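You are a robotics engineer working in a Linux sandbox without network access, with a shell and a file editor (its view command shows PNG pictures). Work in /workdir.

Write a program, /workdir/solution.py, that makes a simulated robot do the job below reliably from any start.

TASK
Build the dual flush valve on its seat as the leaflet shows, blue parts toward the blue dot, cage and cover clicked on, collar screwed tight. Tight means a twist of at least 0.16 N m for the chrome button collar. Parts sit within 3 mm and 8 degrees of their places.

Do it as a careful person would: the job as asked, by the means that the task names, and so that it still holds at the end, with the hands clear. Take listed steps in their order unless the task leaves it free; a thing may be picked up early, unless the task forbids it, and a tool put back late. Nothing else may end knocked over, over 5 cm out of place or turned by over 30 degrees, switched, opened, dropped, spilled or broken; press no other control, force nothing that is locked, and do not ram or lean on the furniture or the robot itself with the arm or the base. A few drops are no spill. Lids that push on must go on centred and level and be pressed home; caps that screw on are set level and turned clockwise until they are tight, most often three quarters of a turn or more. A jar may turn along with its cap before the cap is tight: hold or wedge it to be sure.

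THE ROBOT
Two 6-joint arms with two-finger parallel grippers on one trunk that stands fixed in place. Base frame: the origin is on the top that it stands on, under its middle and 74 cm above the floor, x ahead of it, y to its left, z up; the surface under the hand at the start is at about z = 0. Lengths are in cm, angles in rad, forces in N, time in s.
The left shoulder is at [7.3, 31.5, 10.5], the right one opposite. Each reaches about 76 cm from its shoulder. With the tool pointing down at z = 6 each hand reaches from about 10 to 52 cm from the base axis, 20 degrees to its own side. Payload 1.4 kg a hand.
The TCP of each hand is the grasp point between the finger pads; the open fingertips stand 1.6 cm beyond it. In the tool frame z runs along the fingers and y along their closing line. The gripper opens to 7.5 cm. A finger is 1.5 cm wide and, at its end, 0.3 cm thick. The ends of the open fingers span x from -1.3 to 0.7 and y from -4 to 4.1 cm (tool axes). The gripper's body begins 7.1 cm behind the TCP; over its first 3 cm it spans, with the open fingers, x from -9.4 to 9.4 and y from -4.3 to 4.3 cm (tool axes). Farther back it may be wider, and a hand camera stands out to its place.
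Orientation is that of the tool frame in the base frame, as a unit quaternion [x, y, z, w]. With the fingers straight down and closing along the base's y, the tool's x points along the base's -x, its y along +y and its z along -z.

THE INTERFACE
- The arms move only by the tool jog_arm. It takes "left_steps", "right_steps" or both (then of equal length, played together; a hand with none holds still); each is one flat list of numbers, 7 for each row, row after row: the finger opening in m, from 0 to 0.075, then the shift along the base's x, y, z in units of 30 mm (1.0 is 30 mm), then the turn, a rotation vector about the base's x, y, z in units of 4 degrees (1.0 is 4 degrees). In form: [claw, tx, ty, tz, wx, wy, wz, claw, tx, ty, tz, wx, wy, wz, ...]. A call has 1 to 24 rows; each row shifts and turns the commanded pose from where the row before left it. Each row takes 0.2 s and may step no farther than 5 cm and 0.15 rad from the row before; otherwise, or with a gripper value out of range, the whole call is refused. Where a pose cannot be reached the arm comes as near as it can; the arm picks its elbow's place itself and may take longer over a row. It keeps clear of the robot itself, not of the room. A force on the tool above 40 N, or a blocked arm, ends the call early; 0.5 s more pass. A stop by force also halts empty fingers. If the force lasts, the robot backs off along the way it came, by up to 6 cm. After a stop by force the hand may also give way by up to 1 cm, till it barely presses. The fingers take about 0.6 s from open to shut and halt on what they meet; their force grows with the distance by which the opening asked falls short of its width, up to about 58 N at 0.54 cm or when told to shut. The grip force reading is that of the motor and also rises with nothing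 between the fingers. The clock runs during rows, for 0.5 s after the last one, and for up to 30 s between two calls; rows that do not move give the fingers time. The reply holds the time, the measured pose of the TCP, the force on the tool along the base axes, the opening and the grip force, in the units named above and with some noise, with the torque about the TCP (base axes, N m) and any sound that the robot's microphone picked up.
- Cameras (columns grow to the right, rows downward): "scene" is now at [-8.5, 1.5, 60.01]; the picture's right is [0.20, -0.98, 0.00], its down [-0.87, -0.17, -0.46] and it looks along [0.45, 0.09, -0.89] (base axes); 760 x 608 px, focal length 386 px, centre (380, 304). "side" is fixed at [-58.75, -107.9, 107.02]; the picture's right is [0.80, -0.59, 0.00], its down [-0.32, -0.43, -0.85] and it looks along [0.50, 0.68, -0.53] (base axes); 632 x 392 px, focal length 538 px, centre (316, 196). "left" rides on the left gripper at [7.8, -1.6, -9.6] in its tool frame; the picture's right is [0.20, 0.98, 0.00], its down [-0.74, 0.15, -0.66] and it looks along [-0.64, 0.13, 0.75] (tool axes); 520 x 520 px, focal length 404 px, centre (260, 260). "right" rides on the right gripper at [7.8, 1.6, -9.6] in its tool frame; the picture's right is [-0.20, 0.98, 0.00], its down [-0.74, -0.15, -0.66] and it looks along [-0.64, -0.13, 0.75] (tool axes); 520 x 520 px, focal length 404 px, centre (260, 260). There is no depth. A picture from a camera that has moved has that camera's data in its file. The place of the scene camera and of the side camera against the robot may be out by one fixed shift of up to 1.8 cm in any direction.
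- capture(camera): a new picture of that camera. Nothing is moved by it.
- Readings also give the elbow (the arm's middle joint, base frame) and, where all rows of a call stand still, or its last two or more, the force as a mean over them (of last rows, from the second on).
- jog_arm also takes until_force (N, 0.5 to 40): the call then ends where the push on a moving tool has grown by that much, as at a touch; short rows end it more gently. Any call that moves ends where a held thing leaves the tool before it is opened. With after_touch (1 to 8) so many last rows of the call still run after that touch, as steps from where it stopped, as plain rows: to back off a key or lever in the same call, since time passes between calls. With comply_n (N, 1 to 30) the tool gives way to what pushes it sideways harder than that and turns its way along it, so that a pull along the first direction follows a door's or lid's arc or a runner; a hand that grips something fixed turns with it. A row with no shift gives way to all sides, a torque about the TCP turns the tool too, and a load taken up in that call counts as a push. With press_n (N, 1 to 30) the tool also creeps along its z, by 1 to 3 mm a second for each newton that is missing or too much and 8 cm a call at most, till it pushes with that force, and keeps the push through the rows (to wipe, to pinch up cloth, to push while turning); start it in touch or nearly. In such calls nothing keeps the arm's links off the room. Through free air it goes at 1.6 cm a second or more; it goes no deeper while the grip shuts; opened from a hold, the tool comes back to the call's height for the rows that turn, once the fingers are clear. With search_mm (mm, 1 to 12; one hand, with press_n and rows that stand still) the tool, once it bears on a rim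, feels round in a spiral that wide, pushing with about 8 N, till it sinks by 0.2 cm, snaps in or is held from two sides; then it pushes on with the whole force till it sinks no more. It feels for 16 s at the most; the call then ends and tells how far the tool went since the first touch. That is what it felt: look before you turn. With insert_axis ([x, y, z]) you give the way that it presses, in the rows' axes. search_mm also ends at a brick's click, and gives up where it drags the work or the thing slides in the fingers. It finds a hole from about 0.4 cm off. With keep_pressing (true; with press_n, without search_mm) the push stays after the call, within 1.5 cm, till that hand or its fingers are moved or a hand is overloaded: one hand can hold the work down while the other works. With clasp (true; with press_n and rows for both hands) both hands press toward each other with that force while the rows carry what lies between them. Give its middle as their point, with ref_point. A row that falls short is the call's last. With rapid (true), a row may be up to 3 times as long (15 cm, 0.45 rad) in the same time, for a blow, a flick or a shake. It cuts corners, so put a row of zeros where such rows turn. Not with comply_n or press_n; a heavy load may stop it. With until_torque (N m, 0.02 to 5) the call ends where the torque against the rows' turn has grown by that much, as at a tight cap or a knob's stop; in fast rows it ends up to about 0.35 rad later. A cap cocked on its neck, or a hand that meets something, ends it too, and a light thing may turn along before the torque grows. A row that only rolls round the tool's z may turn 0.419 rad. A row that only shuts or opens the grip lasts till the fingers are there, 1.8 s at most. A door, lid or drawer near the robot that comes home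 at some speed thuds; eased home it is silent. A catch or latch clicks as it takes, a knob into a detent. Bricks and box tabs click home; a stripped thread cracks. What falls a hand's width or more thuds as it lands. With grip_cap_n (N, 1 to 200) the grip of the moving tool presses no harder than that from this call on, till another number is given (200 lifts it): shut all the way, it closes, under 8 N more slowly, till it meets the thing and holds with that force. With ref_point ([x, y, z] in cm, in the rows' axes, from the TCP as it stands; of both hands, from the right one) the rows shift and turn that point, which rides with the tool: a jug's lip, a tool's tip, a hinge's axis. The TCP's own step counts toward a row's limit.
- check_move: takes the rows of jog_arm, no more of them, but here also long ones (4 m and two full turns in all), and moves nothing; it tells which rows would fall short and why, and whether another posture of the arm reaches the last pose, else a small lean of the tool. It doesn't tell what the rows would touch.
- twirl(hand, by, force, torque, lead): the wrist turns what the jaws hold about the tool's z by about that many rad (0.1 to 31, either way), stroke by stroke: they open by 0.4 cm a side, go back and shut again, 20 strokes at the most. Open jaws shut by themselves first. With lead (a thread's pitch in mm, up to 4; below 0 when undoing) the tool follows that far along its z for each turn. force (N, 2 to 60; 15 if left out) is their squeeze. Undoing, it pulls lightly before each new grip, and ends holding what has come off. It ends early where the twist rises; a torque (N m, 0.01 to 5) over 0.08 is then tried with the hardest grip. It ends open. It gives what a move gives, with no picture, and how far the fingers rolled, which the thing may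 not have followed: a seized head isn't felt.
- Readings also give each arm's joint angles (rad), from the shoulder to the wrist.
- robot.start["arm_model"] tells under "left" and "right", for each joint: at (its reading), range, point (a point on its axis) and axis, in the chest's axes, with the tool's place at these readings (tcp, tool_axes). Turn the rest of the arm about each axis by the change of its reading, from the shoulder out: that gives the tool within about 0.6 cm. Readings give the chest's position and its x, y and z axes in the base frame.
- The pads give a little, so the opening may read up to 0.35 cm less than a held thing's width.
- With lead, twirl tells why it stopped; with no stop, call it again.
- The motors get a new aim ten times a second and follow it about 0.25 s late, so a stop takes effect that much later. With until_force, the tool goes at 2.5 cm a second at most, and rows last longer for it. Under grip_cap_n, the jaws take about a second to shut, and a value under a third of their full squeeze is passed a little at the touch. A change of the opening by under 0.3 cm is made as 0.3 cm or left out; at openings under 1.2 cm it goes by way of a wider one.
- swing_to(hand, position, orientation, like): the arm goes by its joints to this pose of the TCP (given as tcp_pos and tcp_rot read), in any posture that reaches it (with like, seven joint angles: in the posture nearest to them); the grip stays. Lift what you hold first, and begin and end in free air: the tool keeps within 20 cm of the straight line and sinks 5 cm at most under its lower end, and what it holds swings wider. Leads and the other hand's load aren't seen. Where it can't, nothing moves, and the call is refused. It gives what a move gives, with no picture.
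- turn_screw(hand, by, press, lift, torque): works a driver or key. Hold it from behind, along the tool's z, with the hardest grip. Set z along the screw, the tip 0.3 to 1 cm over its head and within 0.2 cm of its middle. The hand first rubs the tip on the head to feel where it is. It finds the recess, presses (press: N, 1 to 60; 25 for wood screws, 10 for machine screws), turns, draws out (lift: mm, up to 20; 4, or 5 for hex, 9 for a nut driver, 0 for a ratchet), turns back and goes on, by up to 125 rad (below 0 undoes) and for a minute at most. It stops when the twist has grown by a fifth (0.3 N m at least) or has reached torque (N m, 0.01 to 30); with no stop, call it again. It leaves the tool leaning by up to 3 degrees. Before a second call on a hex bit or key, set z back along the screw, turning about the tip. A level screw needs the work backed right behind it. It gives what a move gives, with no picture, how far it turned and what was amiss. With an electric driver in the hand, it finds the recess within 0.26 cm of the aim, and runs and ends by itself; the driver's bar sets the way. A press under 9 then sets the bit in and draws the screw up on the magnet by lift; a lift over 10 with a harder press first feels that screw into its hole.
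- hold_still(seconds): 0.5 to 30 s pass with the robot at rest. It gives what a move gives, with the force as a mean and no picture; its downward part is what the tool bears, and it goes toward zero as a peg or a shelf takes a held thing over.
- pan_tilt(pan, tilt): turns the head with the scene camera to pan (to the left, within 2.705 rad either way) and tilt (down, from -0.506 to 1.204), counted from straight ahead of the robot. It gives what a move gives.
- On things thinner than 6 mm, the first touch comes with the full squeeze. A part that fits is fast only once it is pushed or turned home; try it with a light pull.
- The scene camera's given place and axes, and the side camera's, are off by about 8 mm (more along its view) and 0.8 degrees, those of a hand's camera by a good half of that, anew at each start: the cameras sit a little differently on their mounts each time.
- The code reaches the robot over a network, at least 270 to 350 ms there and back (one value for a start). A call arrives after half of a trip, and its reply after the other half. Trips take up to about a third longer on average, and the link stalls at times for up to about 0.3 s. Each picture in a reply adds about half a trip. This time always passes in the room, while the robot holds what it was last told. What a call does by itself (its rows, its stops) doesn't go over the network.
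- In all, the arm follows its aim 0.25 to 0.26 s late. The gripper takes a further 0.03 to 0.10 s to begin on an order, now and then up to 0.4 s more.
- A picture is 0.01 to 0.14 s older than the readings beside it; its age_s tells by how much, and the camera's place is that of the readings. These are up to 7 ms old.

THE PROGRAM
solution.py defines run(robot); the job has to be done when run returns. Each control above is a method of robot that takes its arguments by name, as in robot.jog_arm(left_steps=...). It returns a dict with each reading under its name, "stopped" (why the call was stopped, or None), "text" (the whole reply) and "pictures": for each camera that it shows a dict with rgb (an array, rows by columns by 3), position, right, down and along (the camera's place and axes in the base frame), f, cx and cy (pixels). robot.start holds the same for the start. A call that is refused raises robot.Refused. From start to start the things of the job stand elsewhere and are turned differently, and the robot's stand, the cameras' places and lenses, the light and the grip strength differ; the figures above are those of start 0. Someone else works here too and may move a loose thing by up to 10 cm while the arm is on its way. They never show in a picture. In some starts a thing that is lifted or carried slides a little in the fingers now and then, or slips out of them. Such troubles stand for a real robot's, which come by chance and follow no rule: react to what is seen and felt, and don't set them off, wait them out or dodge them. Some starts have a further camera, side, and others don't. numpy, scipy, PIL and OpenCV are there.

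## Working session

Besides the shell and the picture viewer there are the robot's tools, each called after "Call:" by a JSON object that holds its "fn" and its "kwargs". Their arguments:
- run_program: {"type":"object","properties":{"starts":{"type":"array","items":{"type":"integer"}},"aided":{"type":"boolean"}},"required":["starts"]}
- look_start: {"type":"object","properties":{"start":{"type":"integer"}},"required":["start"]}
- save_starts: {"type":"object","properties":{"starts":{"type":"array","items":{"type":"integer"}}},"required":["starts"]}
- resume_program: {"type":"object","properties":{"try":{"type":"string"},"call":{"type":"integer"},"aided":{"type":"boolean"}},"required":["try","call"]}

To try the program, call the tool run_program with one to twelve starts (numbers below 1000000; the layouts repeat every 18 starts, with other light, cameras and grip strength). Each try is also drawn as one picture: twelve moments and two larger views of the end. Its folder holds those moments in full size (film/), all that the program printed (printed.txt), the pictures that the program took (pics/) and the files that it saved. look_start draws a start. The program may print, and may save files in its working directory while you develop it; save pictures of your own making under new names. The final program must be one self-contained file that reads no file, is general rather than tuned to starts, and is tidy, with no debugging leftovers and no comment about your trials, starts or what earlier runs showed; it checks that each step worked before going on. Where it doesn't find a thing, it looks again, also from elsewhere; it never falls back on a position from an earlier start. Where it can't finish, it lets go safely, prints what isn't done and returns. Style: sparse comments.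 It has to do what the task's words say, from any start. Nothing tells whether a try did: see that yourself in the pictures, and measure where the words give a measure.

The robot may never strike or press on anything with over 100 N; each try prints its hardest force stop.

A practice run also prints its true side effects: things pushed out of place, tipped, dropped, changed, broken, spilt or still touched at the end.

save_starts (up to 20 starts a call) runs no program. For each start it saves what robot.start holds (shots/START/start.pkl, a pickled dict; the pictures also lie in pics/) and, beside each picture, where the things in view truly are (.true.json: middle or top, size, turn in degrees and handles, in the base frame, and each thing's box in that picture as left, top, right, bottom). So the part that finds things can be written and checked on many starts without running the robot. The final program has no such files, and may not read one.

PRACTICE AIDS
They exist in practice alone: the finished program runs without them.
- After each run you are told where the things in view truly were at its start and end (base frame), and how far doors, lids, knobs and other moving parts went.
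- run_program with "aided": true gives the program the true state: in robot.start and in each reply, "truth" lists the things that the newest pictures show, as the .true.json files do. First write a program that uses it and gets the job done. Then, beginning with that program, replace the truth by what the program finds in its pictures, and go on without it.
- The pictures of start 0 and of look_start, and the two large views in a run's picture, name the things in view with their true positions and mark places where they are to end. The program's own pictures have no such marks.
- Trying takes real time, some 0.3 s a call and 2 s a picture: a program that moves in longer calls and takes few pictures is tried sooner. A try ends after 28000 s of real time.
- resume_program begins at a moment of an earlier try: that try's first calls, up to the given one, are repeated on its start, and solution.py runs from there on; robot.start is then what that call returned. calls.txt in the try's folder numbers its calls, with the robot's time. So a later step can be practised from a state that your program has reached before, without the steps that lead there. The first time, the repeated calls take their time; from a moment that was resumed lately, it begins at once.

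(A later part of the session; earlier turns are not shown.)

```bash
cd /workdir && ls -la . src dev runs && wc -l src/*.py
```

```text
.:
total 48
drwxr-xr-x  9 agent agent 4096 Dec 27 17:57 .
drwxr-xr-x 22 root  root  4096 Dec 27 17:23 ..
drwxr-xr-x  2 agent agent 4096 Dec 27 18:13 dev
drwxr-xr-x  2 agent agent 4096 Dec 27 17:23 pics
drwxr-xr-x 10 agent agent 4096 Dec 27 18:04 runs
drwxr-xr-x 20 agent agent 4096 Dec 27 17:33 shots
-rw-r--r--  1 agent agent 7692 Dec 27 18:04 solution.py
drwxr-xr-x  2 agent agent 4096 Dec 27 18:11 src
drwxr-xr-x  3 agent agent 4096 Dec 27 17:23 start0
drwxr-xr-x  2 agent agent 4096 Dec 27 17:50 v

dev:
total 900
drwxr-xr-x 2 agent agent   4096 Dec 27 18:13 .
drwxr-xr-x 9 agent agent   4096 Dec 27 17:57 ..
-rw-r--r-- 1 agent agent   2240 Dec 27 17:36 base0.py
-rw-r--r-- 1 agent agent   1875 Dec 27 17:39 bot0.py
-rw-r--r-- 1 agent agent 785429 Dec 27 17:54 cal1.pkl
-rw-r--r-- 1 agent agent   2938 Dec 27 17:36 ex1.py
-rw-r--r-- 1 agent agent    986 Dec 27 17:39 ex2.py
-rw-r--r-- 1 agent agent   1401 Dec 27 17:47 ex3.py
-rw-r--r-- 1 agent agent    996 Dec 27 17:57 ex4.py
-rw-r--r-- 1 agent agent   2483 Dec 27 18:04 ex5.py
-rw-r--r-- 1 agent agent   1151 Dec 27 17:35 k0.py
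-rw-r--r-- 1 agent agent   4297 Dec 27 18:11 lib.py
-rw-r--r-- 1 agent agent   5405 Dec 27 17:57 models.py
-rw-r--r-- 1 agent agent    941 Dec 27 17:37 mont.py
-rw-r--r-- 1 agent agent    749 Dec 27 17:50 show.py
-rw-r--r-- 1 agent agent    542 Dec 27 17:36 t1.py
-rw-r--r-- 1 agent agent    482 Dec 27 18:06 t10.py
-rw-r--r-- 1 agent agent    496 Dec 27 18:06 t11.py
-rw-r--r-- 1 agent agent   1600 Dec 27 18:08 t12.py
-rw-r--r-- 1 agent agent   1519 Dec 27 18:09 t13.py
-rw-r--r-- 1 agent agent   1435 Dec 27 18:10 t14.py
-rw-r--r-- 1 agent agent   2138 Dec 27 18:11 t15.py
-rw-r--r-- 1 agent agent    752 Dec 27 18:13 t16.py
-rw-r--r-- 1 agent agent   1026 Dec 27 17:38 t2.py
-rw-r--r-- 1 agent agent    482 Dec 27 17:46 t3.py
-rw-r--r-- 1 agent agent    568 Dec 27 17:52 t4.py
-rw-r--r-- 1 agent agent    836 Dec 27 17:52 t5.py
-rw-r--r-- 1 agent agent   2747 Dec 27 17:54 t6.py
-rw-r--r-- 1 agent agent    186 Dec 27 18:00 t6h.py
-rw-r--r-- 1 agent agent   1888 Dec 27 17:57 t7.py
-rw-r--r-- 1 agent agent   1000 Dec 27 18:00 t8.py
-rw-r--r-- 1 agent agent   3883 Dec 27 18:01 t9.py

runs:
total 40
drwxr-xr-x 10 agent agent 4096 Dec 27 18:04 .
drwxr-xr-x  9 agent agent 4096 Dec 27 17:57 ..
drwxr-xr-x  3 agent agent 4096 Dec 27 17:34 002_start5
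drwxr-xr-x  4 agent agent 4096 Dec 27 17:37 003_start5
drwxr-xr-x  4 agent agent 4096 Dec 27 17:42 004_start23
drwxr-xr-x  4 agent agent 4096 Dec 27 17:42 004_start5
drwxr-xr-x  4 agent agent 4096 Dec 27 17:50 005_start10
drwxr-xr-x  4 agent agent 4096 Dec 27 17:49 005_start13
drwxr-xr-x  4 agent agent 4096 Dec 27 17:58 006_start5
drwxr-xr-x  4 agent agent 4096 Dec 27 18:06 007_start11

src:
total 60
drwxr-xr-x 2 agent agent  4096 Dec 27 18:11 .
drwxr-xr-x 9 agent agent  4096 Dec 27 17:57 ..
-rw-r--r-- 1 agent agent  2618 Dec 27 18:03 a_geom.py
-rw-r--r-- 1 agent agent  8430 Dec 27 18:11 b_shape.py
-rw-r--r-- 1 agent agent  4726 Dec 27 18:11 c_parts.py
-rw-r--r-- 1 agent agent 12140 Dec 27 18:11 d_fit.py
-rw-r--r-- 1 agent agent  4720 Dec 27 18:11 e_kin.py
-rw-r--r-- 1 agent agent  7510 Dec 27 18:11 f_find.py
  109 src/a_geom.py
  158 src/b_shape.py
  104 src/c_parts.py
  237 src/d_fit.py
  106 src/e_kin.py
  131 src/f_find.py
  845 total
```

```bash
cd /workdir && cat src/a_geom.py src/b_shape.py src/c_parts.py
```

```text
"""Builds the dual flush valve with two arms, guided by 3D models fitted to the pictures. Lengths in cm."""
import cv2
import numpy as np
from scipy.spatial import ConvexHull

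cv2.setNumThreads(1)
PI = np.pi
DEG = PI / 180
UP = np.array([0.0, 0.0, 1.0])


# ---------------------------------------------------------------- geometry

def rot(w):
    return cv2.Rodrigues(np.asarray(w, float))[0]


def rotvec(R):
    v = np.array([R[2, 1] - R[1, 2], R[0, 2] - R[2, 0], R[1, 0] - R[0, 1]]) / 2
    s, c = norm(v), (R[0, 0] + R[1, 1] + R[2, 2] - 1) / 2
    if s > 1e-6:
        return v * (np.arctan2(s, c) / s)
    return v if c > 0 else cv2.Rodrigues(np.ascontiguousarray(R))[0].ravel()


def axis_turn(i, angle):
    R = np.zeros(np.shape(angle) + (3, 3))
    j, k = (i + 1) % 3, (i + 2) % 3
    R[..., i, i] = 1
    R[..., j, j] = R[..., k, k] = np.cos(angle)
    R[..., k, j] = np.sin(angle)
    R[..., j, k] = -R[..., k, j]
    return R


def rx(angle):
    return axis_turn(0, angle)


def ry(angle):
    return axis_turn(1, angle)


def rz(angle):
    return axis_turn(2, angle)


def pose(R=np.eye(3), p=(0, 0, 0)):
    T = np.zeros(np.broadcast_shapes(np.shape(R)[:-2], np.shape(p)[:-1]) + (4, 4))
    T[..., :3, :3], T[..., :3, 3], T[..., 3, 3] = R, p, 1
    return T


def shift(x=0.0, y=0.0, z=0.0):
    return pose(p=np.stack(np.broadcast_arrays(x, y, z), -1))


def inv(T):
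    R = np.swapaxes(T[..., :3, :3], -1, -2)
    return pose(R, -(R @ T[..., :3, 3:])[..., 0])


def move(T, P):
    """Points P (3 or n x 3) carried by the pose or poses T."""
    P = np.asarray(P, float)
    return P @ np.swapaxes(T[..., :3, :3], -1, -2) + (T[..., None, :3, 3] if P.ndim > 1 else T[..., :3, 3])


def nudge(T, d):
    """T shifted by d[:3] and turned about its own origin by d[3:], in base axes."""
    return pose(rot(d[3:]) @ T[:3, :3], T[:3, 3] + d[:3])


def gap(A, B):
    """The nudge that takes A to B."""
    return np.concatenate([B[:3, 3] - A[:3, 3], rotvec(B[:3, :3] @ A[:3, :3].T)])


def norm(v):
    return float(np.sqrt(np.dot(v, v)))


def unit(v):
    v = np.asarray(v, float)
    return v / (np.linalg.norm(v, axis=-1, keepdims=True) + 1e-12)


def wrap(a, period=2 * PI):
    return (a + period / 2) % period - period / 2


def yaw_of(T):
    return np.arctan2(T[..., 1, 0], T[..., 0, 0])


def lean_of(T):
    return np.arccos(np.clip(T[..., 2, 2], -1, 1))


def turn_onto(a, b):
    v = np.cross(a, b)
    return rot(unit(v) * np.arctan2(norm(v), np.dot(a, b)))


def quat_matrix(q):
    q = unit(q) * (1 if q[3] >= 0 else -1)
    return rot(unit(q[:3]) * 2 * np.arctan2(norm(q[:3]), q[3]))


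# ---------------------------------------------------------------- solid models

TABLE, WOOD, WHITE, GREY, BLACK, RED, GREEN, BLUE, CHROME, STEEL, FINGER = range(11)
# log(R/G), log(G/B) and log brightness of each material in a picture balanced on the table
TINT = np.array([[0.35, 0.28, 0.0], [0.3, 0.52, 0.4], [0.1, 0.1, 0.68], [0.09, 0.09, 0.25], [0.12, 0.1, -0.7],
                 [1.02, 0.28, -0.3], [-0.46, 0.9, -0.05], [-0.38, -0.5, -0.15], [0.2, 0.18, 0.0], [0.12, 0.1, 0.1],
                 [0.13, 0.12, -0.6]])


class Shape:
    """A solid made of turned profiles and convex blocks; it can be hit by rays and lists its edges."""

    def __init__(self):
        self.cones, self.flats, self.blocks, self.rings, self.lines = [], [], [], [], []

    def turned(self, material, profile, at=(0.0, 0.0)):
        """profile: (radius, height) corners, with the solid on the left going along it."""
        for (r0, z0), (r1, z1) in zip(profile, profile[1:]):
            (self.flats if z0 == z1 else self.cones).append([*at, r0, z0, r1, z1, material])
        self.rings += [[*at, r, z] for r, z in dict.fromkeys(profile) if r > 0]
        return self

    def disc(self, material, at, r, z):
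        return self.turned(material, [(r, z + 0.004), (0, z + 0.004)], at)

    def block(self, material, bottom, top):
        """A convex block between two matching polygons."""
        bottom, top = np.array(bottom, float), np.array(top, float)
        planes = ConvexHull(np.vstack([bottom, top])).equations
        self.blocks.append((planes[np.unique(planes.round(5) + 0.0, axis=0, return_index=True)[1]], material))
        for ends in ((bottom, np.roll(bottom, 1, 0)), (top, np.roll(top, 1, 0)), (bottom, top)):
            self.lines += list(zip(*ends))
        return self

    def prism(self, material, outline, z0, z1):
        return self.block(material, [(*p, z0) for p in outline], [(*p, z1) for p in outline])

    def box(self, material, x0, x1, y0, y1, z0, z1):
        return self.prism(material, [(x0, y0), (x1, y0), (x1, y1), (x0, y1)], z0, z1)

    def done(self, step=0.3):
        self.step = step
        self.cones, self.flats = (np.array(a, float).reshape(-1, 7) for a in (self.cones, self.flats))
        points, tangents = [], []
        for x, y, r, z in self.rings:
            n = int(np.clip(2 * PI * round(r, 1) / step, 12, 72))
            a = (np.arange(n) + 0.5) * 2 * PI / n
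            points.append(np.c_[x + r * np.cos(a), y + r * np.sin(a), np.full(n, z)])
            tangents.append(np.c_[-np.sin(a), np.cos(a), np.zeros(n)] * 2 * PI * r / n)
        for a, b in self.lines:
            n = max(1, int(round(norm(b - a), 1) / step + 0.37))
            points.append(a + np.outer((np.arange(n) + 0.5) / n, b - a))
            tangents.append(np.tile((b - a) / n, (n, 1)))
        self.points, self.tangents = np.vstack(points), np.vstack(tangents)
        low, high = self.points.min(0), self.points.max(0)
        self.middle = (low + high) / 2
        self.radius = np.linalg.norm(self.points - self.middle, axis=1).max() + 0.2
        counts = [max(1, int(round(abs(c[5] - c[3]), 1) / step + 0.37)) for c in self.cones]
        self.wall = np.repeat(np.arange(len(counts)), counts).astype(int)
        self.wall_at = np.concatenate([(np.arange(n) + 0.5) / n for n in counts] + [[]])
        self.wall_step = 1 / np.repeat(counts, counts).astype(float)
        if self.blocks:
            most = max(len(p) for p, _ in self.blocks)
            self.planes = np.array([p[np.arange(most) % len(p)] for p, _ in self.blocks])
            self.block_material = np.array([m for _, m in self.blocks])
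        return self

    def edges(self, eye):
        """Points on the creases and on the outlines seen from eye, with their spacing along the edge."""
        x, y, r0, z0, r1, z1, _ = self.cones[self.wall].T
        ex, ey = eye[0] - x, eye[1] - y
        c = (r0 + (r1 - r0) / (z1 - z0) * (eye[2] - z0)) / (np.hypot(ex, ey) + 1e-9)
        r, z = r0 + (r1 - r0) * self.wall_at, z0 + (z1 - z0) * self.wall_at
        points, tangents = [self.points], [self.tangents]
        for side in (-1, 1):
            a = np.arctan2(ey, ex) + side * np.arccos(np.clip(c, -1, 1))
            points.append(np.c_[x + r * np.cos(a), y + r * np.sin(a), z])
            along = np.c_[(r1 - r0) * np.cos(a), (r1 - r0) * np.sin(a), z1 - z0]
            tangents.append(along * (self.wall_step * (np.abs(c) < 1))[:, None])
        return np.vstack(points), np.vstack(tangents)

    def distance(self, P):
        """About how far points P lie outside the solid, taking its bores as filled."""
        d = np.full(len(P), np.inf)
        for x, y, r0, z0, r1, z1, _ in self.cones[self.cones[:, 5] > self.cones[:, 3]]:
            out, over = np.hypot(P[:, 0] - x, P[:, 1] - y) - max(r0, r1), np.abs(P[:, 2] - (z0 + z1) / 2) - (z1 - z0) / 2
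            d = np.minimum(d, np.where((out > 0) & (over > 0), np.hypot(out, over), np.maximum(out, over)))
        for planes, _ in self.blocks:
            d = np.minimum(d, (P @ planes[:, :3].T + planes[:, 3]).max(1))
        return d

    def hit(self, eye, rays):
        """Distance, material and normal where each unit ray first meets the solid."""
        rows = np.arange(len(rays))
        dist, material, normal = np.full(len(rays), np.inf), np.zeros(len(rays), int), np.zeros((len(rays), 3))
        dx, dy, dz = rays.T[:, :, None]

        def keep(t, materials, normal_at):
            k = t.argmin(1)
            m = t[rows, k] < dist
            dist[m], material[m] = t[rows, k][m], materials[k[m]]
            normal[m] = normal_at(m, k[m], eye + rays[m] * dist[m, None])

        with np.errstate(all="ignore"):
            if len(self.cones):
                x, y, r0, z0, r1, z1, m = self.cones.T
                slope, ox, oy = (r1 - r0) / (z1 - z0), eye[0] - x, eye[1] - y
                rho = r0 + slope * (eye[2] - z0)
                a = dx * dx + dy * dy - (slope * dz) ** 2
                b = ox * dx + oy * dy - slope * rho * dz
                t = (-b - np.sign(z1 - z0) * np.sqrt(b * b - a * (ox * ox + oy * oy - rho * rho))) / a
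                s = (eye[2] - z0 + t * dz) / (z1 - z0)
                keep(np.where((s >= 0) & (s <= 1) & (t > 0), t, np.inf), m,
                     lambda _, k, p: unit(np.c_[unit(p[:, :2] - self.cones[k, :2]), -slope[k]])
                     * np.sign(z1 - z0)[k, None])
            if len(self.flats):
                x, y, r0, z, r1, _, m = self.flats.T
                t = (z - eye[2]) / dz
                rr = (eye[0] - x + t * dx) ** 2 + (eye[1] - y + t * dy) ** 2
                keep(np.where(((rr - r0 * r0) * (rr - r1 * r1) <= 0) & (t > 0), t, np.inf), m,
                     lambda _, k, p: np.outer(np.sign(r0 - r1)[k], UP))
            if self.blocks:
                facing = (rays @ self.planes[..., :3].reshape(-1, 3).T).reshape(len(rays), *self.planes.shape[:2])
                t = -(self.planes[..., :3] @ eye + self.planes[..., 3]) / facing
                entry = np.where(facing < 0, t, -np.inf)
                near, far = entry.max(2), np.where(facing >= 0, t, np.inf).min(2)
                keep(np.where((near < far) & (near > 0), near, np.inf), self.block_material,
                     lambda m, k, p: self.planes[k, entry[rows[m], k].argmax(1), :3])
        return dist, material, normal


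class Body:
    """A shape at a pose in the base frame."""

    def __init__(self, shape, T):
        self.shape, self.T = shape, T

    def middle(self):
        return move(self.T, self.shape.middle)


def cast(bodies, eye, rays):
    """Distance, material, normal and body index where rays first meet the bodies or else the table."""
    dist, material = np.full(len(rays), 1e3), np.full(len(rays), TABLE)
    normal, owner = np.tile(UP, (len(rays), 1)), np.full(len(rays), -1)
    for i, body in enumerate(bodies):
        to = body.middle() - eye
        ahead = rays @ to
        k = np.flatnonzero((to @ to - ahead ** 2 < body.shape.radius ** 2) & (ahead > -body.shape.radius))
        for part in np.array_split(k, len(k) // 4000 + 1) if len(k) else ():
            R = body.T[:3, :3]
            t, m, n = body.shape.hit((eye - body.T[:3, 3]) @ R, rays[part] @ R)
            closer = t < dist[part]
            j = part[closer]
            dist[j], material[j], normal[j], owner[j] = t[closer], m[closer], n[closer] @ R.T, i
    return dist, material, normal, owner


def ring(material, inner, outer, height, bevel=0.0, mouth=0.0):
    """A ring with bevelled outer corners and a bevelled bore."""
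    profile = [(inner + mouth, 0), (outer - bevel, 0), (outer, bevel), (outer, height - bevel), (outer - bevel, height),
               (inner + mouth, height), (inner, height - mouth), (inner, mouth), (inner + mouth, 0)]
    return Shape().turned(material, [p for p, before in zip(profile, [None] + profile) if p != before])


def seat_shape():
    s = Shape().box(WOOD, -8.2, 8.2, -5.2, 5.2, 0, 1.2).turned(WHITE, [(3.9, 1.2), (3.9, 2.4), (0, 2.4)])
    s.turned(WHITE, [(2.95, 2.4), (2.95, 2.65), (2.8, 2.8), (2.6, 2.8), (2.45, 2.65), (2.45, 2.4)])
    s.disc(BLACK, (0, 0), 1.17, 2.4)
    for a in (-1, 1):
        s.box(WHITE, 3 * a, 6.2 * a, -1.28, 1.28, 1.2, 2.398).disc(BLUE if a > 0 else GREEN, (7.2 * a, 0), 0.68, 1.2)
        for b in (-1, 1):
            s.box(WHITE, 4.4 * a, 6 * a, 0.85 * b, 1.28 * b, 2.4, 2.95).disc(STEEL, (7.5 * a, 4.5 * b), 0.33, 1.2)
    return s.done(0.4)


def stand_shape():
    s = Shape().box(WOOD, -4.2, 4.2, -1.8, 1.8, 0, 0.6)
    for a in (-1, 1):
        s.turned(WOOD, [(0.7, 0.6), (0.7, 2), (0.4, 2), (0.4, 0.6)], (2.1 * a, 0))
        for b in (-1, 1):
            s.disc(STEEL, (3.5 * a, 1.1 * b), 0.33, 0.6)
    return s.done(0.25)


def nest_shape():
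    s = Shape().box(WOOD, -2.5, 2.5, -2.5, 2.5, 0, 0.6)
    return s.turned(WOOD, [(1.7, 0.6), (1.7, 1.3), (1.1, 1.3), (1.1, 0.6)]).done()


def leaflet_shape():
    foot = [(-9.65, -21, 0), (9.65, -21, 0), (9.65, 21, 0), (-9.65, 21, 0)]
    return Shape().block(WHITE, foot, [(5.5, -21, 26.4), (5.8, -21, 26.4), (5.8, 21, 26.4), (5.5, 21, 26.4)]).done(1)


def tube_shape():
    return Shape().turned(GREY, [(0.78, 0), (1, 0), (1, 0.7), (2.1, 0.7), (2.1, 1), (2, 1.1), (1.09, 1.1), (1.09, 7.7),
                                 (0.99, 7.8), (0.78, 7.8), (0.78, 0)]).done()


def cage_shape():
    s = ring(WHITE, 3.02, 3.5, 0.9).turned(WHITE, [(2.58, 3.4), (2.8, 3.4), (2.8, 8.8), (2.58, 8.8), (2.58, 3.4)])
    for a in (-1, 1):
        s.box(WHITE, 3.3 * a, 6 * a, -0.78, 0.78, 0.002, 0.898)
        s.turned(BLUE if a > 0 else GREEN, [(0.7, 0.9), (0.7, 2.96), (0.3, 2.96), (0.3, 10.3), (0.2, 10.4), (0, 10.4)],
                 (5 * a, 0))
    for k in range(4):
        ends = [[(r0, -0.5, z), (r1, -0.5, z), (r1, 0.5, z), (r0, 0.5, z)] for r0, r1, z in ((3.05, 3.47, 0.8), (2.48, 2.9, 3.7))]
        s.block(WHITE, *(np.array(ends) @ rz(PI / 4 + k * PI / 2).T))
    return s.done(0.35)


def cover_shape():
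    s = Shape().turned(GREY, [(0, 0), (2.8, 0), (2.8, 0.8), (2.7, 0.9), (2.4, 0.9), (2.4, 2.15), (2.25, 2.3), (2.08, 2.3),
                              (2.08, 0.8), (0, 0.8)])
    for a in (-1, 1):
        s.turned(GREY, [(0.64, 0.8), (0.64, 2.4), (0.45, 2.4), (0.33, 2.28), (0.33, 0.8)], (a, 0))
        s.box(GREY, 2.6 * a, 4.55 * a, -0.6, 0.6, 0.002, 0.818)
        s.turned(GREY, [(0.32, 0), (0.8, 0), (0.8, 0.82), (0.32, 0.82), (0.32, 0)], (5 * a, 0))
    return s.done(0.25)


def collar_shape():
    return Shape().turned(CHROME, [(2.5, 0), (2.85, 0), (2.85, 1.5), (2.8, 1.5), (2.8, 3.25), (2.65, 3.4), (2.25, 3.4),
                                   (2.13, 3.28), (2.13, 1.4), (2.5, 1.4), (2.5, 0)]).done()


def rod_shape(colour):
    return Shape().turned(colour, [(0, 0), (0.22, 0), (0.29, 0.08), (0.29, 3.72), (0.22, 3.8), (0, 3.8)]).done(0.2)


def button_shape(colour):
    a = np.linspace(-1, 1, 13) * np.arccos(0.08 / 2.045)
    return Shape().prism(WHITE, 2.045 * np.c_[np.cos(a), np.sin(a)], 0, 2.2).disc(colour, (1.03, 0), 0.58, 2.2).done(0.25)


def finger_shape(side):
    """One finger in tool axes, with its tip's inner face at y = 0."""
    levels = [(1.6, -0.3, 0.28), (1.2, -0.8, 0.38), (-1.02, -2.96, 0.76), (-3.33, -4.95, 1.71), (-5.12, -8.15, 2.45)]
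    sections = [[(x, side * y, z) for x, y in ((0.72, lean), (far, lean), (far, back), (0.72, back))]
                for z, far, back in levels for lean in [0.053 * (1.6 - z) - 0.04]]
    s = Shape()
    for a, b in zip(sections, sections[1:]):
        s.block(FINGER, a, b)
    return s.done(0.25)


class Thing(Body):
    """Something on the table: T is where it is believed to be, or None. It rests on the table turned by one of lies."""

    def __init__(self, name, shape, colour, turns, lies=()):
        super().__init__(shape, None)
        self.name, self.colour, self.turns = name, colour, turns
        self.rests = []
        for R in (np.eye(3), *lies):
            middle = R @ shape.middle
            self.rests.append(pose(R, (-middle[0], -middle[1], -(shape.points @ R[2]).min())))

    def rest(self):
        return min(self.rests, key=lambda R: norm(R[2, :3] - self.T[2, :3]))
```

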